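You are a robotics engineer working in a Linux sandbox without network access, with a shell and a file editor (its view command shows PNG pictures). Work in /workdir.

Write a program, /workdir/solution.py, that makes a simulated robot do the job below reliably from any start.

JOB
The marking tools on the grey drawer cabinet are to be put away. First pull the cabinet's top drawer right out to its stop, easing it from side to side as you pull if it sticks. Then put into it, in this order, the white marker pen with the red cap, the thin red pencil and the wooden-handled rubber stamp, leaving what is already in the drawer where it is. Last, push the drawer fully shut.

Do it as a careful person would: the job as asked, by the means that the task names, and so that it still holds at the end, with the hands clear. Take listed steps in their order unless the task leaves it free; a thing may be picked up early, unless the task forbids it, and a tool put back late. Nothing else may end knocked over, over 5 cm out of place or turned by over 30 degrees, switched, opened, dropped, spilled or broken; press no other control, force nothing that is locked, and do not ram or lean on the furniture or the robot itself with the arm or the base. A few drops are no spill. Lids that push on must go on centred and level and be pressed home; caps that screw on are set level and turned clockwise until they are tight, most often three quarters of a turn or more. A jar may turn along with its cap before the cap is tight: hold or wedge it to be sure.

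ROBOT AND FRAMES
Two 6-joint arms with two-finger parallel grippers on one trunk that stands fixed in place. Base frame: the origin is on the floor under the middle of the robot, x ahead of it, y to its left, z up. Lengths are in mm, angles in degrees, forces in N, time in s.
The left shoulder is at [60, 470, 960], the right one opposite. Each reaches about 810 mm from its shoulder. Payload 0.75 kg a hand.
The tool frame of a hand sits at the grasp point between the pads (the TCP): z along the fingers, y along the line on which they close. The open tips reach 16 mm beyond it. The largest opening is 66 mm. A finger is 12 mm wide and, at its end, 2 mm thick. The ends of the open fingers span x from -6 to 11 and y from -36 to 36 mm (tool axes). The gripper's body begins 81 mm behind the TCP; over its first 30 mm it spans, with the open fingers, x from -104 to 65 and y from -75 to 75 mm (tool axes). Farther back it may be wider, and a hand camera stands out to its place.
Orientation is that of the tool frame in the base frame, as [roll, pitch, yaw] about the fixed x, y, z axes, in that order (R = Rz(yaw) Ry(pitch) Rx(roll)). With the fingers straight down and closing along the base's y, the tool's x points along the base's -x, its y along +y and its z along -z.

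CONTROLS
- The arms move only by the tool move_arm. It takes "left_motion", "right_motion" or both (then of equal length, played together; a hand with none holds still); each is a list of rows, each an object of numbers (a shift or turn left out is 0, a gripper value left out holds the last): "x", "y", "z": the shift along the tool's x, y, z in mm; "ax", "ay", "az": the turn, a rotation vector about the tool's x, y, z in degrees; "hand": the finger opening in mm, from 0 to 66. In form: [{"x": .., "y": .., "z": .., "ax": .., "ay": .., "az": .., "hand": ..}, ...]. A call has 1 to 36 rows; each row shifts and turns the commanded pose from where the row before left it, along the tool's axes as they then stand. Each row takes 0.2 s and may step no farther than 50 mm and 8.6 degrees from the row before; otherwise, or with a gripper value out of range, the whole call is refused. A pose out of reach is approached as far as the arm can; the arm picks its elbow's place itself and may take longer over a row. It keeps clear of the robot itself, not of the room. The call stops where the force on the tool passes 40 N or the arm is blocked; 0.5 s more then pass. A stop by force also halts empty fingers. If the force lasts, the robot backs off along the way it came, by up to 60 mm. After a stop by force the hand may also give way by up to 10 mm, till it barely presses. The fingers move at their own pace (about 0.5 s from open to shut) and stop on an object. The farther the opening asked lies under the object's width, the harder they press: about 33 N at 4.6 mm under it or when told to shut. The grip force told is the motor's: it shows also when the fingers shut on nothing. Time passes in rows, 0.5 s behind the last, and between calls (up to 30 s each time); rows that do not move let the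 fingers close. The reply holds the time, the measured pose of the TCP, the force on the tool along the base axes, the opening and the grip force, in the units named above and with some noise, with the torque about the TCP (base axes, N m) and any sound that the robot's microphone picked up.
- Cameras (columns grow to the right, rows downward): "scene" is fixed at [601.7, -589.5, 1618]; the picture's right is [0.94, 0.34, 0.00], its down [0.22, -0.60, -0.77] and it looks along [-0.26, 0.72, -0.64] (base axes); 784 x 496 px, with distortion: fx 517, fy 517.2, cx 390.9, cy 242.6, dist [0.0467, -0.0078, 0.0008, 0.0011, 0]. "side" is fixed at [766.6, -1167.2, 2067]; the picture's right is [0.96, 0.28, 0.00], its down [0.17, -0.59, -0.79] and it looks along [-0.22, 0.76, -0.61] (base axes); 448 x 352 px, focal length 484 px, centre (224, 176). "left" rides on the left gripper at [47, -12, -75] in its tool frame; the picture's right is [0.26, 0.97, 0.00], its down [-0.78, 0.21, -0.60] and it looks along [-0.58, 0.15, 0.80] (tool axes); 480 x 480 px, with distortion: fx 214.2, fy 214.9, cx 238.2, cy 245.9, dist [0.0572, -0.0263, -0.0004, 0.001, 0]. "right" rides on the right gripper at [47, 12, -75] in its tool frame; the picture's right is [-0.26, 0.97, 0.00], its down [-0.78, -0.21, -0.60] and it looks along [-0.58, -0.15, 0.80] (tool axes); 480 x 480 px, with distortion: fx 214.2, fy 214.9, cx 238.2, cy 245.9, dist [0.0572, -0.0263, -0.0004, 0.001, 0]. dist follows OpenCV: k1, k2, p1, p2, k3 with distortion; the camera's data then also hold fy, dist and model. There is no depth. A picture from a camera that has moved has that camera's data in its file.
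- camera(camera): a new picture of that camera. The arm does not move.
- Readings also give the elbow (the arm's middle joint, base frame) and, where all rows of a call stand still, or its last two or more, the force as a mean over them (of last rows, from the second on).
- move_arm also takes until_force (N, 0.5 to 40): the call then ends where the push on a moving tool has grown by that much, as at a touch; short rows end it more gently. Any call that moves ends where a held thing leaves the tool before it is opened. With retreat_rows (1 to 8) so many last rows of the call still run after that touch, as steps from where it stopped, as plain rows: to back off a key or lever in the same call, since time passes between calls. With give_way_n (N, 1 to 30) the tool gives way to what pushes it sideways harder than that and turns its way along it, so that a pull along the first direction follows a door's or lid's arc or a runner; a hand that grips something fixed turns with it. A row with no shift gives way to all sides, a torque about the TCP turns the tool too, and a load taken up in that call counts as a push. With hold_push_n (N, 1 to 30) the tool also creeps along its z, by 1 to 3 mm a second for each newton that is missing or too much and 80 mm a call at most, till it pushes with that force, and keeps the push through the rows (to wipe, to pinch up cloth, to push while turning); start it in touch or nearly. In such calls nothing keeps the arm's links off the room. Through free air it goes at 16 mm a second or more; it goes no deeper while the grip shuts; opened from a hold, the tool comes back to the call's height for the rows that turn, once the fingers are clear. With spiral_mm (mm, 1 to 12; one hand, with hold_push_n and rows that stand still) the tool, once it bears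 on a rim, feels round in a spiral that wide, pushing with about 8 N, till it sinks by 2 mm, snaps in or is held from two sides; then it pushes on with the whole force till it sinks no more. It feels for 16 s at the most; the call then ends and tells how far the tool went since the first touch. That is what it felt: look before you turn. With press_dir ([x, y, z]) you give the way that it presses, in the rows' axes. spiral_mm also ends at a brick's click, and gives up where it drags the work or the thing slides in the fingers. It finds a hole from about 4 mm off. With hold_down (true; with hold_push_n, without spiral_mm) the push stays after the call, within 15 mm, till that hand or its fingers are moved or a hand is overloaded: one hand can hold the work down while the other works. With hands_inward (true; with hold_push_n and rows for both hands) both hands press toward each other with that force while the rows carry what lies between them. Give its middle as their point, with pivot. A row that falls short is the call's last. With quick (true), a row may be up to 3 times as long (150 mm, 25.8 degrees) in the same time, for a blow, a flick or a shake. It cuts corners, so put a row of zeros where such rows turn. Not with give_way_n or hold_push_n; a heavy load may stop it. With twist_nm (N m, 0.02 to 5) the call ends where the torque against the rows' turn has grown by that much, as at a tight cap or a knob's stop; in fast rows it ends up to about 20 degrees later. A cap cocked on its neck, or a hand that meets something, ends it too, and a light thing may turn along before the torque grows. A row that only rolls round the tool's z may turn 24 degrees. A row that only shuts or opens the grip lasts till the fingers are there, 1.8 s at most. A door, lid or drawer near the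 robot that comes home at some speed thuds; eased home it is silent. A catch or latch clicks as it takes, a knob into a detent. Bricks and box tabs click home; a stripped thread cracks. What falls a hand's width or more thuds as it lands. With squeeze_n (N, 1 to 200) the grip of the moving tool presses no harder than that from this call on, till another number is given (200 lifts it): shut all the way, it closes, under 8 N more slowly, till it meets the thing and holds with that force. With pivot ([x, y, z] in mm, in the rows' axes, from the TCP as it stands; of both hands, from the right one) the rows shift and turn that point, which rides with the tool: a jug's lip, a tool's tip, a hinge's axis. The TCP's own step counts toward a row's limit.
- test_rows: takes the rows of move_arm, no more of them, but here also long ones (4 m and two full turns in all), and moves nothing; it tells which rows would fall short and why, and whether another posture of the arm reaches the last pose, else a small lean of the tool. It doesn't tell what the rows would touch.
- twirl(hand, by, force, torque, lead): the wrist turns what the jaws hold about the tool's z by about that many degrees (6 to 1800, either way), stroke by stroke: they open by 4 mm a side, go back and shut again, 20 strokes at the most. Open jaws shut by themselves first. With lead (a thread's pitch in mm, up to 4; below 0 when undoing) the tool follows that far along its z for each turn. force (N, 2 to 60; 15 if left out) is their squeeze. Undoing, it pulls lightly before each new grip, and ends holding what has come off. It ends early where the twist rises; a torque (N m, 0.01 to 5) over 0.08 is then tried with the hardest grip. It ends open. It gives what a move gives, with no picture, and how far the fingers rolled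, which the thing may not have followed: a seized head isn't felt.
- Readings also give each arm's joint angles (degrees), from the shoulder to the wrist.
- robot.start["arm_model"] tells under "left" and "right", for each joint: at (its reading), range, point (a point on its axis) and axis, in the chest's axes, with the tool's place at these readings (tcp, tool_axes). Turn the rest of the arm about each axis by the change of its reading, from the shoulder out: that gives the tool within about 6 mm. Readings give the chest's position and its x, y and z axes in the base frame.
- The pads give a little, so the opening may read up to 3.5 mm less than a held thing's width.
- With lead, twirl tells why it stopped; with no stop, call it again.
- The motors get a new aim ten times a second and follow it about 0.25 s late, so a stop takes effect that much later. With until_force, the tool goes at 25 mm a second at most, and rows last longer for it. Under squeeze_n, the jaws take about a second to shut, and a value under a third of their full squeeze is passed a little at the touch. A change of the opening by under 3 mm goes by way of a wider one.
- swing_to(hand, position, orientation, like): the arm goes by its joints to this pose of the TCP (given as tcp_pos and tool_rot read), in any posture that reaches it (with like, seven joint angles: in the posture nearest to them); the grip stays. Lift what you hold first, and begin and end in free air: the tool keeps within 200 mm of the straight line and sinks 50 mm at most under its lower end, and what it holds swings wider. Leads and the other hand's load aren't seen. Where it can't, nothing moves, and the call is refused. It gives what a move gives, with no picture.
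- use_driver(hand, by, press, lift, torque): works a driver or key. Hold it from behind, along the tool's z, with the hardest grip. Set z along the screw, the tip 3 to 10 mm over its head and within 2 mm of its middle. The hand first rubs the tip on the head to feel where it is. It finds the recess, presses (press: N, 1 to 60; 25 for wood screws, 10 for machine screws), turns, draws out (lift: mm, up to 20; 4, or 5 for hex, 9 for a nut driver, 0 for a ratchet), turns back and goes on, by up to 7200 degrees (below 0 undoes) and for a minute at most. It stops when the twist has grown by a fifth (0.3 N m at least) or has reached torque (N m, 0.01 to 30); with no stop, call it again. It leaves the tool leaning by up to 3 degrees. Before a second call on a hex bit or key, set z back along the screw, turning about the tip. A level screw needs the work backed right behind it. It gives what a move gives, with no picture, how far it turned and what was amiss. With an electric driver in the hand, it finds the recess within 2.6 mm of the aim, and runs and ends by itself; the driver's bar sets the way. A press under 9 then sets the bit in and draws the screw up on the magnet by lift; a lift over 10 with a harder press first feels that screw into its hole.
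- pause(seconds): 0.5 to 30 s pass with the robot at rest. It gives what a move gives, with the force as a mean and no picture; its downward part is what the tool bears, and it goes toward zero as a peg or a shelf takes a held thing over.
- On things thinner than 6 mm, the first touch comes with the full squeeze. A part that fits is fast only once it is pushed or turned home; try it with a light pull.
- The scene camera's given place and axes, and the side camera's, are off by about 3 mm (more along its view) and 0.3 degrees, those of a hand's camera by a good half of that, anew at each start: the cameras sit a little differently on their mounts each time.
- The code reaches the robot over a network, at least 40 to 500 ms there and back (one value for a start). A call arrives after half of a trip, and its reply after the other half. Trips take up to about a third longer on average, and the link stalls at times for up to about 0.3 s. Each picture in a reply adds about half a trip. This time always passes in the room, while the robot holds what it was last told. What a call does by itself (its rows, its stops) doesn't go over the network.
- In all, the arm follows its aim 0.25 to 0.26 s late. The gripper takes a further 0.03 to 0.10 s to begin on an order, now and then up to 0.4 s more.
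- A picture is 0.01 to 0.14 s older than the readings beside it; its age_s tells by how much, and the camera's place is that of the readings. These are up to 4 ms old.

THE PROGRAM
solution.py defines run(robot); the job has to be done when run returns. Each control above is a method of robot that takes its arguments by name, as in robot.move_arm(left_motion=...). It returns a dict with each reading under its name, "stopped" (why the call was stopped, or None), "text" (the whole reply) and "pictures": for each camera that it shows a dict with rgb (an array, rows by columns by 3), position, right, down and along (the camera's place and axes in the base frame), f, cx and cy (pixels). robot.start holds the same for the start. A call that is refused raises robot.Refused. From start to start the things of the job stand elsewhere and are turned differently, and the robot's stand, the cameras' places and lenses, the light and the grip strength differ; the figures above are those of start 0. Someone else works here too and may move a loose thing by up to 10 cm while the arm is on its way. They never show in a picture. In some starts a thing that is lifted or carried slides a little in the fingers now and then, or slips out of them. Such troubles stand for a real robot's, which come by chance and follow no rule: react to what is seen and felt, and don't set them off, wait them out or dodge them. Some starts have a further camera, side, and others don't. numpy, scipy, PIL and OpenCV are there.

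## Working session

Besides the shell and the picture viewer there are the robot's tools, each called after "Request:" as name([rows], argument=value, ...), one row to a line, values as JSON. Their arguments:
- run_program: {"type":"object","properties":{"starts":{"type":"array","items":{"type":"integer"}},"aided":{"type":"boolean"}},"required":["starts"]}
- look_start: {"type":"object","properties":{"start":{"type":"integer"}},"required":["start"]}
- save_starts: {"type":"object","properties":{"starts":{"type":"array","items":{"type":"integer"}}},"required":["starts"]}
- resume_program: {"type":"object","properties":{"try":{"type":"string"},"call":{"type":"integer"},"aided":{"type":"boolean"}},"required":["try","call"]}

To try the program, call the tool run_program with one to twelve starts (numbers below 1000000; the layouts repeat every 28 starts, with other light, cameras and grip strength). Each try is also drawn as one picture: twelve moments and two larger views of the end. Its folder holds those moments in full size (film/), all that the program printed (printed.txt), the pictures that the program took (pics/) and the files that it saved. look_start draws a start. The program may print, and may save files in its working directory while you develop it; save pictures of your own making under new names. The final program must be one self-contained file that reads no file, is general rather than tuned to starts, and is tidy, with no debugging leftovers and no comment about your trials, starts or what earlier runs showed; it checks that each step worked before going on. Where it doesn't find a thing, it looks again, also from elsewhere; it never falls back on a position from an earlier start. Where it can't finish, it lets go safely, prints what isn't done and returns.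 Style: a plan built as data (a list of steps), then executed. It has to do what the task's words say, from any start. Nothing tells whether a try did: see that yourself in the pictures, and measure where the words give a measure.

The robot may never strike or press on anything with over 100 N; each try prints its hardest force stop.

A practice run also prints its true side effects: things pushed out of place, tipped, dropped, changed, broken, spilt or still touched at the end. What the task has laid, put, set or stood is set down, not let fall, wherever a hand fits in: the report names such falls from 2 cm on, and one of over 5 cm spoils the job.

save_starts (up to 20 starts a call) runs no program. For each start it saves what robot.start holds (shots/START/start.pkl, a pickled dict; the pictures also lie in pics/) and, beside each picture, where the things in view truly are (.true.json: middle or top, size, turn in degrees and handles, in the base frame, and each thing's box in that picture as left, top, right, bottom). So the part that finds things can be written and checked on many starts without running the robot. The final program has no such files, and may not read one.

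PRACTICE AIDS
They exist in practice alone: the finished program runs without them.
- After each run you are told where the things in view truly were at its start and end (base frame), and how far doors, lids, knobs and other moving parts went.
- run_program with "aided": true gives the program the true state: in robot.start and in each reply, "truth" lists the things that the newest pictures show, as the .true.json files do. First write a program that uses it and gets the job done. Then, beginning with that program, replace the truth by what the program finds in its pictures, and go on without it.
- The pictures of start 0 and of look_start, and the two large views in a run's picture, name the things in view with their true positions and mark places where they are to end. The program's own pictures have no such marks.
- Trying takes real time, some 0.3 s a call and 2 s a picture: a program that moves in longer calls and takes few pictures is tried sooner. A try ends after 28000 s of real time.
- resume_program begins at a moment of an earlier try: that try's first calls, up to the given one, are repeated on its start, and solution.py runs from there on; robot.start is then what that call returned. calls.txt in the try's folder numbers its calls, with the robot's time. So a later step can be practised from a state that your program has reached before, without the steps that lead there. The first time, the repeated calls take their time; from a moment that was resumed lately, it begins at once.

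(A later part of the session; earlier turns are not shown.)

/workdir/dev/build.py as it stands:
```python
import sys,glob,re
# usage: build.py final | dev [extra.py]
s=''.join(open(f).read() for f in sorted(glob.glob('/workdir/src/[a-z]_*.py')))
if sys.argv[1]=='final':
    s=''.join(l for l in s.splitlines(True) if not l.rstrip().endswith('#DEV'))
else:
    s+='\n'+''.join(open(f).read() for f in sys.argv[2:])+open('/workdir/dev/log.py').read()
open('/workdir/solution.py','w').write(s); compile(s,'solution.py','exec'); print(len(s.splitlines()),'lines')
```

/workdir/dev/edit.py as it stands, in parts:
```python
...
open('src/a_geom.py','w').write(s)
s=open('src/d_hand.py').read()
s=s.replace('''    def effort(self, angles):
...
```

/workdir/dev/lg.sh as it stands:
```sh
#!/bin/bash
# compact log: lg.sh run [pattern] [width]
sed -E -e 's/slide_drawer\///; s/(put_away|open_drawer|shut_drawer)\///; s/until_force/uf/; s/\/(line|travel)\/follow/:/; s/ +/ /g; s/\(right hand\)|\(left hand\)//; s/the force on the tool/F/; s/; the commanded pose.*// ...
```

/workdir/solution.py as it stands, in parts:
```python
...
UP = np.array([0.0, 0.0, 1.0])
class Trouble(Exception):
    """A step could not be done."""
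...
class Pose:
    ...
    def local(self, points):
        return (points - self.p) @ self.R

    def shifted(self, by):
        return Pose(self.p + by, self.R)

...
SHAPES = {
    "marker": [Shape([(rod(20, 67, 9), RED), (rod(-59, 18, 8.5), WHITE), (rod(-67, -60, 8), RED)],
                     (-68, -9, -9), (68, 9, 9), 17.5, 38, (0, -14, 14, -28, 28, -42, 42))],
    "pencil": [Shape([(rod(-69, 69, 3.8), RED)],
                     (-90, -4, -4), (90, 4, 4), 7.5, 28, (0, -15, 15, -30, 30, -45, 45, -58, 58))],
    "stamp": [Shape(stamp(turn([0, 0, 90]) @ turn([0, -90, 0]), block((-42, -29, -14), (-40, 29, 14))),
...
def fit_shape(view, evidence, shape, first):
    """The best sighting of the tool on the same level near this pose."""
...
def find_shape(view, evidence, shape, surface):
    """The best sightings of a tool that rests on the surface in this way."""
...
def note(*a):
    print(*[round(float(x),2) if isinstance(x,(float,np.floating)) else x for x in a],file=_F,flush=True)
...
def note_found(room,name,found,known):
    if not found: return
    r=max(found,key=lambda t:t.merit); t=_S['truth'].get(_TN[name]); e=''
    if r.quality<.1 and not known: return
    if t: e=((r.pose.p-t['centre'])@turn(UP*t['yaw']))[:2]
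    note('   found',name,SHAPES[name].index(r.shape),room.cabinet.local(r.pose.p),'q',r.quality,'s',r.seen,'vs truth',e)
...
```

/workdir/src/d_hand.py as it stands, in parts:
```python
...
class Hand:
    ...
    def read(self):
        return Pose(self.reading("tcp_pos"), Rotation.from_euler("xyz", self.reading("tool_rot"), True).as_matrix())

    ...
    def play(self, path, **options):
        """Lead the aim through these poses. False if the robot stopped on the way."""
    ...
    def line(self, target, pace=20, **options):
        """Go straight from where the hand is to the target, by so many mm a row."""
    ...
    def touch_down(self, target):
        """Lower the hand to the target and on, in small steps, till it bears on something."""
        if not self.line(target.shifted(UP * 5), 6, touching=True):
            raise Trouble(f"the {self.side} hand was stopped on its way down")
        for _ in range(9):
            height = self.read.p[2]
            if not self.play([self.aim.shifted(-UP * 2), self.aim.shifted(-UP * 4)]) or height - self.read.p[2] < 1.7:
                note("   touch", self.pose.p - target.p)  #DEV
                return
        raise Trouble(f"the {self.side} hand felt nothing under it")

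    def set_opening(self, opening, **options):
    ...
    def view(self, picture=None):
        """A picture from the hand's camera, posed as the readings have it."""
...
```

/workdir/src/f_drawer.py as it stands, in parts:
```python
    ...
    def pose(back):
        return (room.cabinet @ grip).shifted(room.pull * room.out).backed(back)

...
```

```bash
cd /workdir; cat src/e_room.py src/f_drawer.py
```

```text
# ---------------------------------------------------------------- what is known of the room

STAND = Box((-250, -640, 780), (200, 640, 835))


class Room:
    """The robot, the cabinet and the things on it and in it, as far as they have been seen."""

    def __init__(self, robot):
        self.robot = robot
        self.hands = [Hand(robot, "left"), Hand(robot, "right")]
        self.cameras = {name: None for name in ("scene", "side") if name in robot.start["pictures"]}
        self.cabinet, self.out = None, 0.0
        self.top = self.floor = None
        self.tools = {}         # sightings, by name
        self.held = None        # name of the tool in the hand, and its sighting in tool axes

    @property
    def pull(self):
        return -self.cabinet.R[:, 1]

    @property
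    def surfaces(self):
        return [surface for surface in (self.top, self.floor) if surface]

    @property
    def picker(self):
        """The hand that is nearer to the cabinet's top."""
        return min(self.hands, key=lambda hand: np.linalg.norm(hand.arm.shoulder - self.top.cells.mean((0, 1))))

    def surface_under(self, tool):
        return self.top if tool.pose.p[2] > TOP else self.floor

    def fixtures(self, out, but=None):
        """All that stands in the room with the drawer so far out, but for one thing."""
        if self.cabinet is None:
            return [STAND]
        boxes = cabinet_solids(self.cabinet, out) + [
            STAND, Box((-2000, DEPTH + 5, 0), (2000, DEPTH + 500, 2500), self.cabinet),
            Box((-62, -47, 0), (62, 0, BOW_HEIGHT - DRAWER_PITCH + 8), self.cabinet)]
        if but != "handle":
            boxes.append(Box((-62, -47 - out, BOW_HEIGHT - 8), (62, -out, BOW_HEIGHT + 8), self.cabinet))
        boxes += [tool.box(2) for name, tool in self.tools.items() if name != but]
        return boxes + [box for surface in self.surfaces for box in surface.boxes]

    def solids(self, hand, but=None):
        """All that this hand must keep clear of."""
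        others = [box for other in self.hands if other is not hand for box in other.arm.boxes(other.pose)]
        return self.fixtures(self.out, but) + others

    def go(self, hand, target, **options):
        if not hand.travel(target, self.solids(hand), **options):
            raise Trouble(f"the {hand.side} arm was stopped on its way")

    def park(self, but=None):
        for hand in self.hands:
            if hand is not but and np.linalg.norm(hand.pose.p - hand.rest.p) > 40:
                self.go(hand, hand.rest)

    def fixed_view(self, name, picture=None):
        view = View(picture or self.robot.camera(camera=name)["pictures"][name])
        view.pose = self.cameras[name] or view.pose
        cube = block((-26, -26, -26), (26, 26, 26))
        for hand in self.hands:
            links = hand.arm.forward(hand.arm.angles(hand.pose))[1]
            for start, end in ((hand.arm.shoulder, links[5]), (links[5], links[-1])):
                view.cover(np.vstack([start + cube, end + cube]))
            view.cover(hand.pose.place(hand.outline()))
        return view

    def scan(self, view, is_aligned=True):
        """Bring the tools and the clutter up to date from a view. Returns the names of the tools seen."""
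        solids, seen = cabinet_solids(self.cabinet, self.out), set()
        for surface in self.surfaces:
            visible = surface.visible(view, solids)
            if visible.mean() < 0.04:
                continue
            evidence = colour_evidence(view, surface.grey(view, visible))
            for name in SHAPES:
                known = self.tools.get(name)
                if (self.held and self.held[0] == name) or (known and self.surface_under(known) is not surface):
                    continue
                found = [tool for shape in SHAPES[name] for tool in find_shape(view, evidence, shape, surface)]
                note_found(self, name, found, known)  #DEV
                found = [tool for tool in found if tool.quality > 0.3 and self.shows(view, tool) > (
                    0.3 if known and np.linalg.norm(tool.pose.p - known.pose.p) < 25 else 0.55)]
                if found:
                    self.tools[name] = max(found, key=lambda tool: tool.merit)
                    seen.add(name)
                elif known and is_aligned and self.shows(view, known) > 0.8:
                    del self.tools[name]
            if is_aligned:
                surface.update(view, visible, self.tools.values())
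                if surface.unseen < 0.12:
                    surface.box_clutter()
        note_scan(self, view)  #DEV
        return seen

    def shows(self, view, tool):
        """The share of a tool that neither the robot nor the cabinet hides."""
        points = tool.pose.place(probes(tool.shape)[0])
        free = view.sample(view.seen, view.project(points)) > 0
        for solid in cabinet_solids(self.cabinet, self.out):
            free &= ~solid.hides(view.pose.p, points)
        return free.mean()

    def look(self, hand):
        view, fit = hand.look(self.cabinet, self.out)
        return self.scan(view, fit is not None)

    def vantage(self, hand, points, used):
        """A free pose, away from those used, from which the hand's camera sees many of the points."""
        x, y, z, yaw, pitch = options(*[range(-200, 201, 50)] * 2, (120, 170, 230), range(0, 360, 30), (0, 20, 40))
        R = turn(np.outer(yaw, UP)) @ turn(np.outer(pitch, [0, 1, 0])) @ hand.rest.R
        poses = Pose(np.column_stack([x, y, z + TOP]) + points.mean(0) * [1, 1, 0], R)
        poses = poses[hand.arm.slack(poses) > 6]
        local = poses.inverse().place(points)
        hand.lens.seen = np.pad(np.ones_like(hand.lens.seen)[15:-25, 15:-15], ((15, 25), (15, 15)))
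        for finger in np.split(finger_points(WIDE_OPEN), 2):
            hand.lens.cover(finger, 12)
        sees = hand.lens.sample(hand.lens.seen, hand.lens.project(local)) > 0
        eyes = (poses @ hand.lens.pose).p
        for solid in cabinet_solids(self.cabinet, self.out):
            sees &= ~solid.hides(eyes[:, None], points)
        angles = hand.arm.angles(poses)
        score = (sees * np.minimum(330 / np.linalg.norm(local, axis=-1), 1) ** 2).mean(1) - hand.effort(angles) / 6000
        for pose in used:
            score -= 0.5 * (np.linalg.norm(poses.p - pose.p, axis=1) < 80)
        best = np.argsort(-score)[:150]
        best = best[hand.arm.clearance(angles[best], hand.outline(), self.solids(hand)) > 30]
        if len(best) == 0:
            raise Trouble("no place to look from")
        return poses[best[0]], sees[best[0]]

    def survey(self, surface, is_enough, looks=4):
        """Look the surface over with the hand's camera, from one place after another, till it is enough."""
        hand, used = self.picker, []
        everywhere = points = surface.cells[4::16, 4::16].reshape(-1, 3)
        while not is_enough() and len(used) < looks:
            self.park(but=hand)
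            hand.opening = WIDE_OPEN
            pose, sees = self.vantage(hand, points, used)
            self.go(hand, pose)
            self.look(hand)
            used.append(pose)
            points = points[~sees] if (~sees).sum() > 3 else everywhere
        return is_enough()

    def locate(self, name):
        """Where a tool is; if that isn't known, it is looked for on the cabinet and in the drawer."""
        def is_found():
            return name in self.tools

        for _ in range(2):
            for camera in self.cameras:
                if not is_found():
                    self.scan(self.fixed_view(camera))
            if any(self.survey(surface, is_found, 3) for surface in self.surfaces):
                return self.tools[name]
            self.park()
        raise Trouble(f"the {name} is nowhere to be seen")


def find_cabinet(room):
    """Find the cabinet, if need be with the hands turned other ways, and take stock of its top."""
    pictures = room.robot.start["pictures"]
    for yaw in (0, 50, -50, None):
        fixed = {name: room.fixed_view(name, pictures.get(name)) for name in room.cameras}
        views = [*fixed.values(), *(hand.view(pictures.get(hand.side)) for hand in room.hands)]
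        cabinet, merit = locate_cabinet(views, np.array([hand.arm.shoulder for hand in room.hands]))
        if merit > 25:
            break
        if yaw is None:
            raise Trouble("the cabinet is nowhere to be seen")
        pictures = {}
        for hand in room.hands:
            room.go(hand, Pose(hand.rest.p, turn(UP * yaw) @ turn([0, -15, 0]) @ hand.rest.R))
    room.cabinet = cabinet
    room.top = Surface(cabinet, (-HALF_WIDTH, 0), (HALF_WIDTH, DEPTH), TOP, (PANEL + 8, 12), 80, 0.014)
    note_cabinet(room, merit)  #DEV
    for name, view in reversed(fixed.items()):
        if align(view, cabinet, 0, view.pose.p, (5, 5, 5, 0.4, 0.4, 0.4, 1)).is_good:
            room.cameras[name] = view.pose
            room.scan(view)
    room.survey(room.top, lambda: room.top.unseen < 0.12 and len(room.tools) == len(SHAPES))
    room.top.box_clutter()

# ---------------------------------------------------------------- working the drawer

HANDLE_OPENING, STAND_OFF = 36.0, 100.0


def drawer_grips():
    """Ways to pinch the handle's bar or the top of the front, in cabinet axes, and how awkward each is."""
    x, tilt, lean, flip, depth = options((-40, -30, -18, 0, 18, 30, 40), range(10, 91, 10),
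                                         range(-60, 61, 10), (1, -1), (2, -5))
    places, along = bow_point(x), unit(bow_point(x + 1) - bow_point(x - 1))
    awkward = np.abs(x) / 20 + np.abs(lean) / 40 + np.abs(tilt - 70) / 80 + 1.5 * (depth < 0)
    bar = pinch(places, along, tilt, lean, flip).backed(-depth[:, None])
    x, lean, flip = options(range(-140, 141, 70), range(-30, 31, 15), (1, -1))
    places = np.outer(x, [1, 0, 0]) + [0, FRONT_THICK / 2, FRONT_TOP - 8]
    front = pinch(places, heading(0 * x), 0 * x, lean, flip)
    return (Pose(np.vstack([bar.p, front.p]), np.vstack([bar.R, front.R])),
            np.r_[awkward, 7 + np.abs(x) / 100 + np.abs(lean) / 40])


def plan_stroke(room, goal):
    """Hand, grip and end of the next stroke, such that a second stroke at most is needed after it."""
    grips, awkward = drawer_grips()
    outs = np.linspace(room.out, goal, int(abs(goal - room.out) / 12) + 2)
    ease = np.full((len(room.hands), len(awkward), len(outs)), -np.inf)
    for (h, hand), (k, out) in product(enumerate(room.hands), enumerate(outs)):
        poses = (room.cabinet @ grips).shifted(room.pull * out)
        slack = np.minimum(hand.arm.slack(poses), hand.arm.slack(poses.backed(STAND_OFF)) + 4)
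        ok = np.flatnonzero(slack > 0)
        solids = room.fixtures(out, "handle")
        comfort = np.minimum.reduce([
            slack[ok], hand.arm.clearance(hand.arm.angles(poses[ok]), GRIPPER_BODY, solids) - 10,
            2 * (clearance(poses[ok].place(finger_points(HANDLE_OPENING)), solids) - 5)])
        ease[h, ok, k] = np.where(comfort > 0, np.minimum(comfort, 14) - awkward[ok], -np.inf)
    first = np.minimum.accumulate(ease, 2)
    second = np.minimum.accumulate(ease[..., ::-1], 2)[..., ::-1].max((0, 1))
    score = np.minimum(first, second) + 0.05 * (first + second) - 10
    score[..., 0], score[..., -1] = -np.inf, first[..., -1] * 1.1
    h, grip, k = np.unravel_index(np.argmax(score), score.shape)
    if np.isinf(score[h, grip, k]):
        raise Trouble("no hand can move the drawer")
    note("stroke", room.hands[h].side, grips[grip].p, grips[grip].R[:, 2], outs[k], score[h, grip, k])  #DEV
    return room.hands[h], grips[grip], outs[k]


def measure_drawer(room, hand):
    fit = hand.look(room.cabinet, room.out, 4)[1]
    if fit and room.out > 10:
        room.out += fit.change[6]


def take_handle(room, hand, grip):
    def pose(back):
        return (room.cabinet @ grip).shifted(room.pull * room.out).backed(back)

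    room.park(but=hand)
    hand.opening = HANDLE_OPENING
    room.go(hand, pose(STAND_OFF))
    for back in (45, 25):
        measure_drawer(room, hand)
        hand.settle(pose(back), 3)
    if not hand.line(pose(0), 8, touching=True):
        raise Trouble("the hand met something on its way to the handle")
    hand.set_opening(0)
    if not 4 < hand.width < 22:
        raise Trouble("the fingers missed the handle")


def leave_handle(room, hand):
    hand.play([hand.at_ease] * 2)
    hand.set_opening(HANDLE_OPENING)
    hand.line(hand.pose.backed(30), 8)
    hand.line(hand.pose.backed(50), 15)


def haul(room, hand, way, distance, sway=0.0):
    """Aim farther along the runners, swaying to either side if asked. Returns how far the drawer came,
    and how far the aim is ahead of the hand (None if the robot stopped)."""
    along, before = room.pull * way, hand.read.p
    start = hand.at_ease.shifted(along * max((hand.aim.p - hand.at_ease.p) @ along, 0))
    path = []
    for t in np.linspace(0, 1, 25 if sway else int(distance / 6) + 3)[1:]:
        side = sway * np.sin(4 * np.pi * t)
        path.append(Pose(start.p + along * distance * t + room.cabinet.R[:, 0] * side, turn(UP * side / 3) @ start.R))
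    free = hand.play(path)
    came = (hand.read.p - before) @ along
    room.out += came * way
    note("out", room.out, (hand.aim.p - hand.at_ease.p) @ along)  #DEV
    if hand.width < 3:
        raise Trouble("the handle slipped from the fingers")
    return came, (hand.aim.p - hand.at_ease.p) @ along if free else None


def stroke(room, hand, end, to_stop):
    """Slide the gripped drawer to `end`, or gently against its stop there; ease it sideways where it sticks."""
    way, stalls, running_lead = np.sign(end - room.out), 0, 6.0
    for _ in range(60):
        left = (end - room.out) * way
        if left < 5 and not to_stop:
            return
        is_near = to_stop and left < 12
        step = 3 if is_near else np.clip(left - 9 * to_stop, 8, 70)
        sway = 0 if is_near or not stalls else 6 + 2 * stalls
        came, lead = haul(room, hand, way, min(step, 14) if sway else step, sway)
        if came > 0.7 * min(step, 10):
            stalls, running_lead = max(stalls - 1, 0), running_lead if lead is None or sway else lead
        elif is_near and (lead is None or lead > running_lead + 4.5) and left - came < 8:
            return
        elif lead is None or lead > running_lead + 6:
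            stalls += 1
        if stalls > 6:
            break
    raise Trouble("the drawer sticks")


def slide_drawer(room, goal):
    for _ in range(5):
        hand, grip, end = plan_stroke(room, goal)
        try:
            take_handle(room, hand, grip)
            stroke(room, hand, end, end == goal)
            is_home = end == goal
        except Trouble as trouble:
            print(f"drawer: {trouble}")
            is_home = False
        leave_handle(room, hand)
        room.out = float(np.clip(room.out, 0, TRAVEL))
        measure_drawer(room, hand)
        if is_home and abs(room.out - goal) < 8:
            room.out = goal
            return
    raise Trouble("the drawer didn't get to its stop")


def open_drawer(room):
    slide_drawer(room, TRAVEL)
    far = FRONT_THICK - TRAVEL
    room.floor = Surface(room.cabinet, (-INSIDE_HALF, far), (INSIDE_HALF, 0), FLOOR, (6, 6), 45, 0.028)
    room.park(but=room.picker)
    for camera in room.cameras:
        room.scan(room.fixed_view(camera))
    start = room.picker.measured_at
    room.survey(room.floor, lambda: room.floor.unseen < 0.02 and room.picker.measured_at is not start, 3)
    room.floor.box_clutter()


def shut_drawer(room):
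    room.tools = {name: tool for name, tool in room.tools.items() if room.surface_under(tool) is room.top}
    room.floor = None
    slide_drawer(room, 0)
```

```bash
cd /workdir; cat src/g_tools.py
```

```text
# ---------------------------------------------------------------- moving the tools

HOVER, NEAR = 90.0, 34.0        # heights above its goal from which the hand looks


def tool_grips(shape):
    """Ways to pinch a tool, in its own axes, and how awkward each is."""
    if shape.upright:
        yaw, lean = options(range(0, 360, 15), range(-60, 61, 10))
        return pinch(np.outer(0 * yaw - 3, UP), heading(yaw), 0 * yaw, lean, 0 * yaw + 1), np.abs(lean) / 12
    shift, tilt, lean, flip = options(shape.shifts, (0, -8, 8, -16, 16), range(-50, 51, 10), (1, -1))
    grips = pinch(np.outer(shift, [1, 0, 0]), heading(0 * shift), tilt, lean, flip)
    lowest = grips.place(finger_points(shape.opening))[..., 2].min(1) + shape.height
    back = lowest / grips.R[:, 2, 2]
    awkward = np.abs(shift) / 14 + np.abs(lean) / 15 + np.abs(tilt) * 4 / shape.height
    deep_enough = back < TIP + 0.5
    return grips.backed(back[:, None])[deep_enough], awkward[deep_enough]


def raised(grasp, height):
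    """The pose drawn back along its fingers till it is so much higher."""
    return grasp.backed(-height / grasp.R[..., 2, 2, None])


def rising_above(boxes, level):
    return [box for box in boxes if box.frame.p[2] + box.half[2] > level + 1]


def resting_places(room, name, shape, surface):
    """Poses of a tool on bare parts of a surface, and their merit: clear of all, yet leaving room for more."""
    spots = surface.cells[::5, ::5].reshape(-1, 3) + UP * (shape.height - 1)
    spot, yaw = options(range(len(spots)), range(0, 360, 15))
    rests = Pose(spots[spot.astype(int)], turn(np.outer(yaw, UP)) @ room.cabinet.R)
    outline = shape.outline()
    outline = np.vstack([outline[outline[:, 2] == shape.low[2]], [(0, side * (shape.opening / 2 + 4), 0) for side in (-1, 1)]])
    spare = surface.spare(rests.place(outline), [tool for other, tool in room.tools.items() if other != name])
    gap = spare.min(1)
    return rests[gap > 3], (1.4 * np.minimum(gap, 14) - 0.3 * spare.mean(1))[gap > 3]


def plan_place(room, hand, name, held, surface, rests, start):
    """The best pose of the hand to rest the held tool in, and its score (None if there is none)."""
    (rests, merit), rolls = rests, (0,) if held.shape.upright else (0, -10, 10, -18, 18)
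    rest, roll = options(range(len(merit)), rolls)
    rest = rest.astype(int)
    poses = rests[rest] @ Pose(np.zeros(3), turn(np.outer(roll, [1, 0, 0]))) @ held.pose.inverse()
    slack = np.minimum(hand.arm.slack(poses), hand.arm.slack(over_top(poses, surface)))
    askew = np.degrees(np.arcsin(np.abs(poses.R[:, 2, 1])))
    score = merit[rest] + 0.7 * np.minimum(slack, 12) - askew / 3 - hand.effort(hand.arm.angles(poses), start) / 200
    solids = rising_above(room.solids(hand, name), surface.level)
    beside = [box for box in solids if box not in surface.boxes]
    best = (None, -np.inf)
    order = np.argsort(-score)
    order = order[(slack > -5)[order] & (askew < 19)[order]]
    for batch in np.split(order, range(400, len(order), 400)):
        if len(batch) == 0 or score[batch[0]] + 22 < best[1]:
            break
        gap = np.minimum(clearance(poses[batch].place(finger_points(held.shape.opening)), beside, 25) + 6,
                         hand.arm.clearance(hand.arm.angles(poses[batch]), GRIPPER_BODY, solids))
        total = np.where(gap > 9, score[batch] + np.minimum(gap, 22), -np.inf)
        if total.max() > best[1]:
            best = (poses[batch[np.argmax(total)]], total.max())
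    return best


def over_top(pose, surface):
    """The pose lifted from a surface till what the hand holds clears the cabinet's top."""
    return pose.shifted(UP * (TOP + 30 - surface.level))


def plan_grasp(room, hand, name):
    """The hand's pose for a grip that is easy to get to and that lets the tool be set down in the drawer."""
    tool = room.tools[name]
    grips, awkward = tool_grips(tool.shape)
    poses = tool.pose @ grips
    slack = np.minimum(hand.arm.slack(poses), hand.arm.slack(raised(poses, HOVER)) + 3)
    poses, slack, awkward = poses[slack > -8], slack[slack > -8], awkward[slack > -8]
    solids = room.solids(hand, name)
    beside, gap = rising_above(solids, room.surface_under(tool).level), np.full(len(slack), np.inf)
    for way in (raised(poses, height) for height in (0, 30, 60, HOVER)):
        gap = np.minimum.reduce([gap, clearance(way.place(finger_points(tool.shape.opening)), beside),
                                 hand.arm.clearance(hand.arm.angles(way), GRIPPER_BODY, [*solids, tool.box()]) - 6])
    angles = hand.arm.angles(poses)
    score = np.minimum(gap, 16) + 0.6 * np.minimum(slack, 12) - awkward - hand.effort(angles) / 200
    order = np.argsort(-score)
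    order = order[gap[order] > 2]
    best_of_each_lean = np.sort(np.unique(np.rint(poses.R[order, 2, 0] * 10), return_index=True)[1])
    rests, plans = resting_places(room, name, tool.shape, room.floor), []
    for k in order[best_of_each_lean][:9]:
        held = replace(tool, pose=poses[k].inverse() @ tool.pose)
        plans.append((score[k] + plan_place(room, hand, name, held, room.floor, rests, angles[k])[1], k))
    total, k = max(plans, default=(-np.inf, None))
    if np.isinf(total):
        raise Trouble(f"no way to grip the {name} and set it down")
    note("grasp", name, tool.pose.local(poses[k].p), poses[k].R[:, 2], "gap", gap[k], "slack", slack[k], "awk", awkward[k], total)  #DEV
    return poses[k]


def aim_at(room, hand, name, grasp):
    """Look at the tool again. Returns the grasp put right, or None if the tool has moved or doesn't show."""
    before = room.tools[name]
    if name not in room.look(hand):
        room.tools.pop(name, None)
        return None
    after = room.tools[name]
    shift = after.pose.p - before.pose.p
    yaw = 0 if after.shape.upright else (turn_vector(after.pose.R @ before.pose.R.T)[2] + 90) % 180 - 90
    note("   aim", shift, yaw)  #DEV
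    if after.shape is not before.shape or np.linalg.norm(shift) > 22 or abs(yaw) > 12:
        return None
    return nudged(grasp, np.r_[shift, UP * yaw], before.pose.p)


def pick_up(room, hand, name):
    shape = room.locate(name).shape
    grasp = plan_grasp(room, hand, name)
    hand.opening = shape.opening
    room.go(hand, raised(grasp, HOVER))
    for height in (NEAR + 6 * shape.upright, 20):
        grasp = aim_at(room, hand, name, grasp)
        if grasp is None:
            raise Trouble(f"the {name} isn't where it was")
        hand.settle(raised(grasp, height), 2)
    if shape.upright:
        hand.line(grasp, 6)
        hand.settle(grasp, 3)
    else:
        hand.touch_down(grasp)
        hand.error[2] += grasp.p[2] - hand.pose.p[2]
    hand.set_opening(0)
    if not max(shape.width - 6, 2.5) < hand.width < shape.width + 4:
        hand.set_opening(shape.opening)
        raise Trouble(f"the fingers missed the {name}")
    tool = room.tools.pop(name)
    tool.pose = grasp.inverse() @ tool.pose
    room.held, hand.load = (name, tool), tool.pose.place(shape.outline())
    hand.line(raised(hand.pose, 30), 8)


def check_load(room, hand):
    """Raise Trouble if the tool has left the fingers."""
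    name, tool = room.held
    if hand.width < 0.35 * tool.shape.width:
        room.held, hand.load = None, np.zeros((0, 3))
        raise Trouble(f"the {name} slipped from the fingers")


def set_down(room, hand, surface):
    check_load(room, hand)
    name, tool = room.held
    rests = resting_places(room, name, tool.shape, surface)
    place = plan_place(room, hand, name, tool, surface, rests, hand.angles)[0]
    if place is None:
        raise Trouble(f"no room for the {name}")
    note("place", room.cabinet.local((place @ tool.pose).p), place.R[:, 2], turn_vector((room.cabinet.inverse() @ place @ tool.pose).R), "slack", hand.arm.slack(place))  #DEV
    room.go(hand, over_top(place, surface), pace=22)
    for height in (NEAR, 16):
        check_load(room, hand)
        hand.look(room.cabinet, room.out)
        hand.settle(place.shifted(UP * height), 4)
    check_load(room, hand)
    hand.touch_down(place)
    check_load(room, hand)
    hand.set_opening(tool.shape.opening)
    tool.pose = place @ tool.pose
    room.tools[name], room.held, hand.load = tool, None, np.zeros((0, 3))
    hand.line(hand.pose.shifted(UP * 30), 8)
    hand.line(over_top(place, surface), 20)
    if name not in room.look(hand):
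        room.tools.pop(name, None)


def withdraw(room, hand):
    """After a mishap: see whether the hand still holds its tool, and get it into free air."""
    hand.set_opening(hand.opening)
    if room.held:
        with suppress(Trouble):
            check_load(room, hand)
    rise = TOP + (50 if room.held else HOVER + TIP) - hand.pose.p[2]
    if rise > 10:
        ways = [hand.pose.shifted(UP * rise), raised(hand.pose, rise)]
        hand.line(max(ways, key=lambda pose: min(hand.arm.slack(pose), 0) + clearance(pose.place(hand.outline()), room.solids(hand))), 12)


def put_away(room, name):
    hand = room.picker
    for _ in range(10):
        try:
            if not room.held:
                pick_up(room, hand, name)
            set_down(room, hand, room.floor)
            if room.surface_under(room.locate(name)) is room.floor:
                return
        except Trouble as trouble:
            print(f"{name}: {trouble}")
            withdraw(room, hand)
    raise Trouble(f"the {name} couldn't be put into the drawer")


def clear_hands(room):
    """Set down what is still held and take both hands back."""
    for surface in room.surfaces:
        if room.held:
            with suppress(Trouble):
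                set_down(room, room.picker, surface)
    room.park()


# ---------------------------------------------------------------- the job

PLAN = [
    ("find the cabinet and the tools", find_cabinet, ()),
    ("pull the top drawer out to its stop", open_drawer, ()),
    ("put the marker pen into the drawer", put_away, ("marker",)),
    ("put the pencil into the drawer", put_away, ("pencil",)),
    ("put the rubber stamp into the drawer", put_away, ("stamp",)),
    ("push the drawer shut", shut_drawer, ()),
]


def run(robot):
    room = Room(robot)
    for number, (title, step, arguments) in enumerate(PLAN):
        try:
            step(room, *arguments)
            print(f"done: {title}")
        except (Trouble, robot.Refused) as trouble:
            print(f"stopped: {trouble}")
            print("not done: " + "; ".join(title for title, _, _ in PLAN[number:]))
            break
    try:
        clear_hands(room)
    except (Trouble, robot.Refused) as trouble:
        print(f"the hands aren't back at rest: {trouble}")
```

```bash
cd /workdir; dev/lg.sh 011_start0 . 200 | tail -42
```

```text
 214.8 l settle: n1 [392.1 142.3 901.6] lag [1.4 -2.3 18.] F [13.2 -11.9 -1.4] w 24.6 dr 365.0 miss [0.8 0.9 1.4]
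 216.3 l touch_down: n4 [393. 142.9 891.5] lag [1.1 0.1 1.8] F [1.2 -2.2 5.5] w 24.6 dr 365.0 miss [-0.1 0.3 0.5]
 217.4 l set_down/touch_down n2 [393.3 143. 888.2] lag [0.8 -0. 1.1] F [0.2 -2.7 5.2] w 24.6 dr 365.0
 218.4 l set_down/touch_down n2 [392.9 143.6 884.7] lag [1.2 -0.6 0.6] F [-0.7 -0.1 6.4] w 24.6 dr 365.0
 219.5 l set_down/touch_down n2 [393.5 143.5 884.2] lag [0.6 -0.5 -2.9] F [1.7 -1.3 13.4] w 24.6 dr 365.0  touch [0.6 0.3 -2.8]
 220.8 l set_down/set_opening n2 [393.4 143.6 879.5] lag [0.7 -0.6 1.8] F [-0.4 -0.6 5.2] w 59.6 dr 365.0
 222.7 l set_down: n6 [394.2 143.9 909.] lag [3.6 -4.1 23.7] F [-0.3 -0.1 -9.] w 59.6 dr 365.0 miss [-0.8 -0.3 0.5]
 224.8 l set_down: n7 [392.2 142.4 1038.2] lag [0.8 -1.3 8.3] F [-11.3 11.2 -7.] w 59.6 dr 365.0 miss [0.7 0.8 0.8]
 look25 l err [6. 3.9 -0.6 1.4 1.9 0.6] chg [-0.2 1.9 1.7 0.8 -1.6 0.2 -0.3] sd [1.2 0.7 1.5 0.3 0.3 0.2 0.7] 188 0.73 0.77
 found marker 0 [22.6 -111.6 837.] q -0.3 s 0.66 vs truth [22.1 51.3]
 found pencil 0 [-59. -98.7 832.] q 0.98 s 1.0 vs truth [6.9 1.7]
 found stamp 0 [-106.3 -45.4 890.] q 0.94 s 1.0 vs truth [2.3 -2.2]
 scan 25 ['marker', 'pencil', 'stamp'] [[([115.0, 260.0], [58.0, 16.0]), ([104.0, 284.0], [84.0, 32.0]), ([102.0, 316.0], [88.0, 32.0]), ([102.0, 348.0], [88.0, 32.0]), ([99.0, 380.0], [74.0, 32.0]), 
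>>> done: put the rubber stamp into the drawer
stroke right [-17.5 -39.1 873.7] [0.3 1. -0.2] 0.0 14.0
 235.6 l go: n15 [284.9 470. 1164.3] lag [-4.5 0.4 5.] F [9. -0.6 8.6] w 59.6 dr 365.0
 242.7 r go: n31 [451.9 -312.5 886.7] lag [1.6 -1.4 -1.4] F [1.9 -0.4 5.3] w 36.3 dr 365.0
 look26 r err [-3.3 1.5 0.8 -0.3 -0.6 3.] chg [-0.1 -0.1 0.5 0. -0.1 0.1 -1.7] sd [1.6 1.8 0.5 0.1 0.1 0.2 1.9] 178 0.75 0.75
 244.7 r settle: n4 [468.5 -257.9 880.1] lag [5.1 1.9 2.4] F [-13. -3. 7.] w 36.3 dr 365.0 miss [-0.1 0. 1.3]
 look27 r err [-3.4 1.3 1.4 -0.3 -0.7 3.1] chg [0.5 0.4 -0.5 -0. -0. 0.1 0.4] sd [1.7 2. 0.3 0.1 0.1 0.2 2.] 171 0.88 0.85
 246.2 r settle: n1 [473. -238.9 876.7] lag [5.5 1.7 3.4] F [-11.7 -3.6 7.9] w 36.3 dr 365.0 miss [0.6 -0.4 1.3]
 247.6 r take_handle: n4 [479.4 -214.9 873.9] lag [5.8 1.5 3.] F [-12.5 -3.4 7.8] w 36.3 dr 365.0 miss [0.6 -0.6 -0.2]
 248.9 r take_handle/set_opening n2 [480.6 -214.9 873.2] lag [4.6 1.5 3.7] F [-10.5 -4.7 6.4] w 6.8 dr 365.0
 252.2 r stroke/haul n13 [480.6 -151. 873.6] lag [3.6 7.6 9.2] F [-13. -10.1 4.7] w 6.8 dr 301.2 out 299.82 6.39
 255.5 r stroke/haul n13 [481. -80.9 873.8] lag [3. 7.5 10.2] F [-14.5 -12.6 6.5] w 6.8 dr 231.5 out 229.72 5.83
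 258.8 r stroke/haul n13 [481.4 -11.2 873.8] lag [2.6 7.8 11.4] F [-15.5 -15.5 6.9] w 6.8 dr 161.9 out 160.02 5.82
 262.0 r stroke/haul n13 [481.6 58.9 874.] lag [2.3 7.7 12.2] F [-15.2 -18.4 5.4] w 6.6 dr 92.0 out 89.92 5.55
 265.3 r stroke/haul n13 [481.6 129.6 874.6] lag [1.9 7. 12.7] F [-16.3 -24.1 8.2] w 6.6 dr 21.4 out 19.22 4.86
 266.6 r stroke/haul n3 [481.6 139.9 874.9] lag [1.3 7. 13.9] F [-15.4 -21.2 6.6] w 6.6 dr 11.1 out 8.92 4.79
 267.7 r stroke/haul n2 [481.6 143.4 874.8] lag [1.1 6.5 14.4] F [-14.2 -21.8 6.3] w 6.6 dr 7.9 out 5.42 4.29
 268.8 r stroke/haul n2 [481.7 146.5 874.8] lag [1. 6.4 14.4] F [-13.3 -20.8 6.6] w 6.6 dr 4.8 out 2.32 4.2
 269.8 r stroke/haul n2 [481.6 150. 875.] lag [1.1 5.9 14.2] F [-15.8 -22.7 6.6] w 6.6 dr 1.4 out -1.18 3.71
 271.3 r stroke/haul n2 [481.9 151.6 875.1] lag [0.7 7.3 14.3] F [0.4 -0.5 0.2] w 6.6 dr -0.0 heard: click stopped in row 2 : F passed its limit at 40 N  out -2.78 -2.15
 272.4 r leave_handle n2 [481.8 151.5 875.2] lag [1.1 2.3 14.4] F [-6.8 -11.6 -1.6] w 6.6 dr -0.0
 273.6 r leave_handle/set_opening n2 [482.1 151.7 875.6] lag [0.8 2.1 14.] F [-2.1 -4.6 -2.8] w 35.6 dr -0.0
 275.3 r leave_handle: n5 [474.4 124.5 883.9] lag [2.1 -0.8 20.6] F [15.1 21. -11.7] w 35.6 dr -0.0 miss [-0.8 -1.1 -3.]
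 276.8 r leave_handle: n4 [461.4 77.7 896.1] lag [1.3 -1.4 16.6] F [14. 16.9 -9.8] w 35.6 dr -0.0 miss [-1. -0.4 -3.8]
 look28 r err [-2.9 1.7 0.9 -0.3 -0.7 3.1] chg [-4.7 0.8 -1.4 0. -1.6 0.5 0.] sd [1.9 0.7 0.6 0.3 0.1 0.3 4.] 164 0.88 0.0
>>> done: push the drawer shut
 278.2 r park/go/travel n0 [457. 76.7 893.7] lag [2.2 -0.3 17.2] F [6.5 8.7 -0.8] w 35.6 dr -0.0
 285.8 r go: n34 [288.3 -469.2 1159.4] lag [-6.8 -2.6 5.3] F [11.9 1.2 8.7] w 35.6 dr -0.0
cpu 68.6
```

```bash
cd /workdir; dev/lg.sh 011_start11 '>>>|touch|stopped|heard|grasp|place|stroke|set_opening' 220 | head -70; cat runs/011_start11/printed.txt; ls runs/011_start11
```

```text
>>> done: find the cabinet and the tools
stroke right [-32.2 -43.3 874.] [0.4 0.9 -0.] 365.0 6.53
 48.6 r take_handle/set_opening n2 [523.9 139.2 872.5] lag [-0.6 2. 14.7] F [-18.6 -25.9 9.7] w 11.2 dr -0.0
 51.9 r stroke/haul n13 [525. 71.4 872.5] lag [1.8 -0.9 23.3] F [18.5 19.5 -7.8] w 11.2 dr 66.5 out 67.8 2.6
 55.2 r stroke/haul n13 [525.1 3. 872.4] lag [3.3 -2.5 21.7] F [15.9 15.2 -6.7] w 11.2 dr 134.2 out 136.2 4.22
 58.6 r stroke/haul n13 [524.9 -64.6 872.3] lag [4. -4.9 20.1] F [15.6 13.4 -9.4] w 11.2 dr 201.4 out 203.8 6.36
 61.9 r stroke/haul n13 [524.6 -132.2 872.1] lag [4.5 -7.3 18.6] F [13.7 9.8 -8.2] w 11.2 dr 268.5 out 271.4 8.25
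 65.2 r stroke/haul n13 [524. -199.5 871.6] lag [5.1 -10. 17.3] F [10.5 9.3 -8.2] w 11.2 dr 335.4 out 338.7 10.23
 66.7 r stroke/haul n4 [523.8 -216.7 871.6] lag [4.9 -10.1 15.2] F [5.5 5.7 -0.3] w 11.2 dr 352.6 out 355.9 10.09
 67.8 r stroke/haul n2 [523.4 -223.8 871.7] lag [5.2 -6. 14.7] F [-9.2 4. 2.6] w 11.2 dr 359.7 out 363.0 5.88
 68.9 r stroke/haul n2 [523.4 -226.8 871.9] lag [4.8 -6. 14.4] F [-9.2 1.9 1.] w 11.2 dr 362.6 out 366.0 5.83
 70.0 r stroke/haul n2 [523.3 -229.3 872.1] lag [4.9 -6.5 14.4] F [-7.5 5.2 0.6] w 11.2 dr 365.0 out 368.5 6.28
 71.1 r stroke/haul n2 [523.2 -229.3 872.2] lag [4.8 -9.5 14.4] F [-0.5 12.3 0.] w 11.2 dr 365.0 out 368.5 9.26
 72.2 r stroke/haul n2 [523.1 -229.4 872.4] lag [4.8 -12.4 14.3] F [3.4 15.6 -0.5] w 11.2 dr 365.0 out 368.6 12.14
 74.7 r leave_handle/set_opening n2 [524. -228.9 873.2] lag [3.8 -0.7 13.6] F [-9.1 0.1 0.9] w 36.0 dr 365.0
>>> done: pull the top drawer out to its stop
grasp marker [37.5 -0. 7.9] [0.2 -0.4 -0.9] gap 14.15 slack 21.4 awk 5.0 48.9
 114.4 l touch_down: n4 [621.2 220.4 973.5] lag [2.8 -3. 9.3] F [-16.1 5.6 -1.5] w 38.1 dr 365.0 miss [-1.2 -0.9 -1.7]
 115.6 l pick_up/touch_down n2 [623.3 218.8 973.3] lag [0.7 -1.4 5.5] F [4.5 -0.5 6.3] w 38.1 dr 365.0  touch [3.3 -0.7 6.5]
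 116.9 l pick_up/set_opening n2 [623.5 218.5 966.5] lag [0.5 -1.1 5.9] F [6.6 -0.7 7.] w 19.0 dr 365.0
place [-74. -134. 837.] [0.4 -0.3 -0.9] [0. -0. -30.] slack 26.58
 127.8 l touch_down: n2 [512.2 26.4 850.5] lag [0.1 -1.7 4.5] F [4.5 -4. 5.4] w 19.0 dr 365.0 miss [0.9 2.1 -0.6]
 128.9 l set_down/touch_down n2 [513.1 25.7 849.8] lag [-0.8 -1. 1.2] F [5.6 -5.1 8.] w 19.0 dr 365.0  touch [0. -2.8 4.9]
 130.2 l set_down/set_opening n2 [512.2 26. 846.4] lag [0.1 -1.3 4.6] F [5.7 -4.9 7.8] w 37.7 dr 365.0
>>> done: put the marker pen into the drawer
grasp pencil [-4.8 0. 13.1] [-0.1 -0.3 -0.9] gap 36.0 slack 23.13 awk 1.33 47.07
 158.6 l touch_down: n5 [505.4 357.5 970.5] lag [0.3 -2.8 2.3] F [5.4 -0.3 7.] w 27.9 dr 365.0 miss [-0.2 0.2 1.6]
 159.7 l pick_up/touch_down n2 [505.3 356.5 968.1] lag [0.4 -1.8 0.7] F [8.4 0. 10.7] w 27.5 dr 365.0
 160.8 l pick_up/touch_down n2 [505.6 356.5 967.9] lag [0.1 -1.8 -3.1] F [8.8 2.2 17.7] w 27.2 dr 365.0  touch [0.4 -1.2 0.8]
 162.1 l pick_up/set_opening n2 [505.7 356.4 967.1] lag [-0. -1.7 -3.1] F [6.7 2.2 15.7] w 6.1 dr 365.0
place [-14. -104. 832.] [0.4 -0.2 -0.9] [-10.9 -18.8 118.8] slack 30.61
 174.9 l touch_down: n3 [534. 77.5 849.3] lag [0.6 -2.9 3.9] F [4.3 -4.2 5.6] w 6.1 dr 365.0 miss [0.8 1.8 0.2]
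 176.0 l set_down/touch_down n2 [534.1 76.7 847.] lag [0.5 -2.1 2.2] F [2.1 -2.1 7.8] w 6.1 dr 365.0
 177.1 l set_down/touch_down n2 [534.8 75.8 847.2] lag [-0.2 -1.2 -2.] F [5. -4.5 9.2] w 6.1 dr 365.0  touch [0. -3.5 2.7]
 178.4 l set_down/set_opening n2 [540.1 79.2 850.5] lag [-5.5 -4.6 -5.3] F [9. -4.3 11.1] w 27.2 dr 365.0
>>> done: put the pencil into the drawer
grasp stamp [0. 0. -3.] [0. 0. -1.] gap 36.0 slack 22.93 awk 0.0 46.63
 197.6 l pick_up/set_opening n2 [413.6 251.7 1009.] lag [1.1 0.4 0.9] F [6.6 -5.9 13.4] w 24.5 dr 365.0
place [-104. -44. 890.] [0. 0. -1.] [0. 0. 165.] slack 31.77
 210.6 l touch_down: n2 [450.8 138.2 891.3] lag [0.5 -0.8 3.1] F [3.5 -3.4 5.5] w 24.5 dr 365.0 miss [0. -0.8 0.7]
 211.7 l set_down/touch_down n2 [450.7 138.3 887.3] lag [0.6 -0.9 3.1] F [4.2 -2.5 5.2] w 24.5 dr 365.0
 212.8 l set_down/touch_down n2 [450.3 138.3 884.] lag [1. -0.9 2.4] F [6.5 -5. 7.4] w 24.5 dr 365.0
 213.9 l set_down/touch_down n2 [450.8 136.7 883.3] lag [0.5 0.7 -0.9] F [6.9 -4.7 11.4] w 24.5 dr 365.0  touch [-0. -0.7 -3.7]
 215.2 l set_down/set_opening n2 [449.7 137.7 879.8] lag [1.6 -0.3 2.6] F [3.3 -3.5 5.7] w 60.5 dr 365.0
>>> done: put the rubber stamp into the drawer
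stroke right [-32.2 -43.3 874.] [0.4 0.9 -0.] 0.0 6.53
 243.0 r take_handle/set_opening n2 [522.1 -228.6 872.4] lag [2.5 1.1 7.9] F [-10.6 -3.5 7.6] w 11.2 dr 365.0
 246.3 r stroke/haul n13 [522.8 -165.2 873.] lag [0.7 7.7 12.7] F [-12.6 -9.9 5.8] w 11.2 dr 302.0 out 302.26 8.89
 249.6 r stroke/haul n13 [523.7 -93.4 873.] lag [0.8 5.9 14.2] F [-14.5 -11.9 5.8] w 11.2 dr 230.7 out 230.46 6.94
 252.9 r stroke/haul n13 [524.1 -21.7 873.1] lag [1.5 4.2 15.3] F [-17.2 -15.9 6.9] w 11.2 dr 159.6 out 158.76 5.11
 256.2 r stroke/haul n13 [524.2 50.2 873.4] lag [2.1 2.3 16.4] F [-19.3 -18.5 7.1] w 11.2 dr 88.3 out 86.86 3.09
 259.5 r stroke/haul n13 [523.3 122.1 872.9] lag [3.4 0.4 18.5] F [-20.8 -24.7 8.3] w 11.2 dr 17.6 out 14.96 1.02
 260.8 r stroke/haul n3 [523.2 130.9 873.4] lag [2.8 -0.4 18.9] F [-21.5 -24.5 8.1] w 11.2 dr 8.8 out 6.16 0.2
 262.0 r stroke/haul n2 [523. 134. 873.1] lag [3. -0.5 19.8] F [-19.4 -22.5 5.5] w 11.2 dr 6.0 out 3.06 0.09
 263.1 r stroke/haul n2 [522.9 137.2 873.4] lag [2.9 -0.7 19.3] F [-20.1 -24. 6.6] w 11.2 dr 2.9 out -0.14 -0.12
 264.2 r stroke/haul n2 [522.9 140.1 873.3] lag [2.8 -0.5 19.8] F [-22.6 -28.3 8.] w 11.2 dr 0.3 heard: click out -3.04 0.09
 265.2 r stroke/haul n2 [523.1 140.6 873.1] lag [2.6 2. 19.9] F [2.9 3.5 -0.3] w 11.2 dr -0.0 stopped in row 2 : F passed its limit at 40 N  out -3.54 0.53
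 267.6 r leave_handle/set_opening n2 [523.9 139.6 873.6] lag [2. 0.5 19.2] F [10.4 15.1 -8.] w 36.0 dr -0.0
>>> done: push the drawer shut
done: find the cabinet and the tools
done: pull the top drawer out to its stop
done: put the marker pen into the drawer
done: put the pencil into the drawer
done: put the rubber stamp into the drawer
done: push the drawer shut
calls.txt
film
film.png
log.pkl
log.txt
pics
printed.txt
solution.py
```

```bash
cd /workdir; rm -rf dev/src_bak2; cp -r src dev/src_bak2; python - <<'EOF'
import re
def sub(f,a,b):
    s=open(f).read(); assert s.count(a)==1,(f,a,s.count(a)); open(f,'w').write(s.replace(a,b))
sub('src/d_hand.py','''        """Lower the hand to the target and on, in small steps, till it bears on something."""
        if not self.line(target.shifted(UP * 5), 6, touching=True):
            raise Trouble(f"the {self.side} hand was stopped on its way down")
        for _ in range(9):
            height = self.read.p[2]
            if not self.play([self.aim.shifted(-UP * 2), self.aim.shifted(-UP * 4)]) or height - self.read.p[2] < 1.7:
                note("   touch", self.pose.p - target.p)  #DEV
                return
        raise Trouble(f"the {self.side} hand felt nothing under it")
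''','''        """Lower the hand to the target and on, in small steps, till it bears on something; then ease off.
        Returns how far above the target that was."""
        for depth in range(-5, 32, 4):
            before = self.pose.p[2] - target.p[2]
            free = self.line(target.shifted(-UP * depth), 6, touching=True)
            above = self.pose.p[2] - target.p[2]
            if not free or (depth > 0 and before - above < 1.5 and above + depth > 3):
                note("   touch", self.pose.p - target.p)  #DEV
                self.play([self.at_ease])
                return above
        raise Trouble(f"the {self.side} hand felt nothing under it")
''')
sub('src/g_tools.py','''        hand.touch_down(grasp)
        hand.error[2] += grasp.p[2] - hand.pose.p[2]
''','''        above = hand.touch_down(grasp)
        if above > 10:
            raise Trouble(f"the fingers met something above the {name}")
        hand.error[2] -= above
''')
sub('src/g_tools.py','max(shape.width - 6, 2.5) < hand.width < shape.width + 4','max(0.65 * shape.width - 2, 2.5) < hand.width < shape.width + 4')
sub('src/e_room.py','''                found = [tool for shape in SHAPES[name] for tool in find_shape(view, evidence, shape, surface)]
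                note_found(self, name, found, known)  #DEV
                found = [tool for tool in found if tool.quality > 0.3 and self.shows(view, tool) > (
                    0.3 if known and np.linalg.norm(tool.pose.p - known.pose.p) < 25 else 0.55)]
                if found:
                    self.tools[name] = max(found, key=lambda tool: tool.merit)
                    seen.add(name)
                elif known and is_aligned and self.shows(view, known) > 0.8:
                    del self.tools[name]
''','''                tool = self.sight(view, evidence, name, surface)
                if tool:
                    self.tools[name] = tool
                    seen.add(name)
                elif known and is_aligned and view.pivot is not None and self.shows(view, known) > 0.8:
                    del self.tools[name]
''')
sub('src/e_room.py','''    def shows(self, view, tool):''','''    def sight(self, view, evidence, name, surface):
        """The best sighting of a tool, if any; in doubt, the one that agrees with what is known."""
        known = self.tools.get(name)

        def agrees(tool):
            return known is not None and tool.shape is known.shape and np.linalg.norm(tool.pose.p - known.pose.p) < 20

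        found = [tool for shape in SHAPES[name] for tool in find_shape(view, evidence, shape, surface)]
        for tool in [tool for tool in found if known and tool.shape is known.shape and not agrees(tool)]:
            slid = tool.pose.shifted(tool.pose.R[:, 0] * tool.pose.local(known.pose.p)[0])
            if np.linalg.norm(slid.p - known.pose.p) < 20:
                found.append(fit_shape(view, evidence, tool.shape, slid))
        note_found(self, name, found, known)  #DEV
        found = [tool for tool in found if tool.quality > (0.25 if agrees(tool) else 0.35)
                 and self.shows(view, tool) > (0.3 if agrees(tool) else 0.55)]
        return max(found, key=lambda tool: tool.merit + 0.1 * agrees(tool), default=None)

    def shows(self, view, tool):''')
sub('src/f_drawer.py','room.floor.unseen < 0.02','room.floor.unseen < 0.06')
EOF
python dev/build.py final; grep -n "note" solution.py
```

```text
1624 lines
```

Request:
run_program(starts=[1])

```text
start 1: the program ran to its end; ended at 268 s after 132 calls; force stops 1, the hardest at 40 N; side effects: none; picture: runs/012_start1/film.png
truly, at the start (base frame, mm): top decal cabinet drawer middle [500.0, 317.0, 855.0], slid to 0.0 (shut 0.0, open 365.0); marker pen middle [363.0, 216.0, 959.0], turned -162.0 degrees; pencil middle [377.0, 487.0, 954.0], turned -21.0 degrees; rubber stamp middle [322.0, 392.0, 988.0], turned 175.0 degrees; measuring jug middle [310.0, -760.0, 952.0], turned -130.0 degrees; kettle lid middle [525.0, -777.0, 1095.0], turned to -0.0 degrees (shut 0.0, open 82.0); kettle switch middle [416.0, -792.0, 918.0], turned to 0.0 degrees (shut 0.0, open 14.0); kettle middle [515.0, -803.0, 994.0], turned -110.0 degrees
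truly, at the end (base frame, mm): top decal cabinet drawer middle [500.0, 317.0, 855.0], slid to -0.0 (shut 0.0, open 365.0); marker pen middle [446.0, 402.0, 837.0], turned 151.0 degrees; pencil middle [469.0, 462.0, 832.0], turned -45.0 degrees; rubber stamp middle [375.0, 480.0, 867.0], turned 180.0 degrees; measuring jug middle [310.0, -760.0, 952.0], turned -130.0 degrees; large rubber squeegee middle [424.0, 328.0, 831.0], turned -70.0 degrees; kettle lid middle [525.0, -777.0, 1095.0], turned to -0.0 degrees (shut 0.0, open 82.0); tape dispenser middle [630.0, 558.0, 986.0], turned -90.0 degrees; kettle switch middle [416.0, -792.0, 918.0], turned to 0.0 degrees (shut 0.0, open 14.0); kettle middle [515.0, -803.0, 994.0], turned -110.0 degrees
truly, parts that move: top decal cabinet drawer slides from 0 (shut) to 365 (open) mm: 0 at the start, 0 to 365 on the way, -0 at the end; kettle lid turns from 0 (shut) to 82 (open) degrees: -0 at the start, -0 to -0 on the way, -0 at the end; kettle switch turns from 0 (shut) to 14 (open) degrees: 0 at the start, 0 to 0 on the way, 0 at the end; second decal cabinet drawer slides from 0 (shut) to 365 (open) mm: 0 at the start, 0 to 0 on the way, 0 at the end; third decal cabinet drawer slides from 0 (shut) to 365 (open) mm: 0 at the start, 0 to 0 on the way, 0 at the end; fourth decal cabinet drawer slides from 0 (shut) to 365 (open) mm: 0 at the start, 0 to 0 on the way, 0 at the end
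done: find the cabinet and the tools
done: pull the top drawer out to its stop
done: put the marker pen into the drawer
done: put the pencil into the drawer
done: put the rubber stamp into the drawer
done: push the drawer shut
```

```bash
cd /workdir; python dev/build.py dev
```

```text
1689 lines
```

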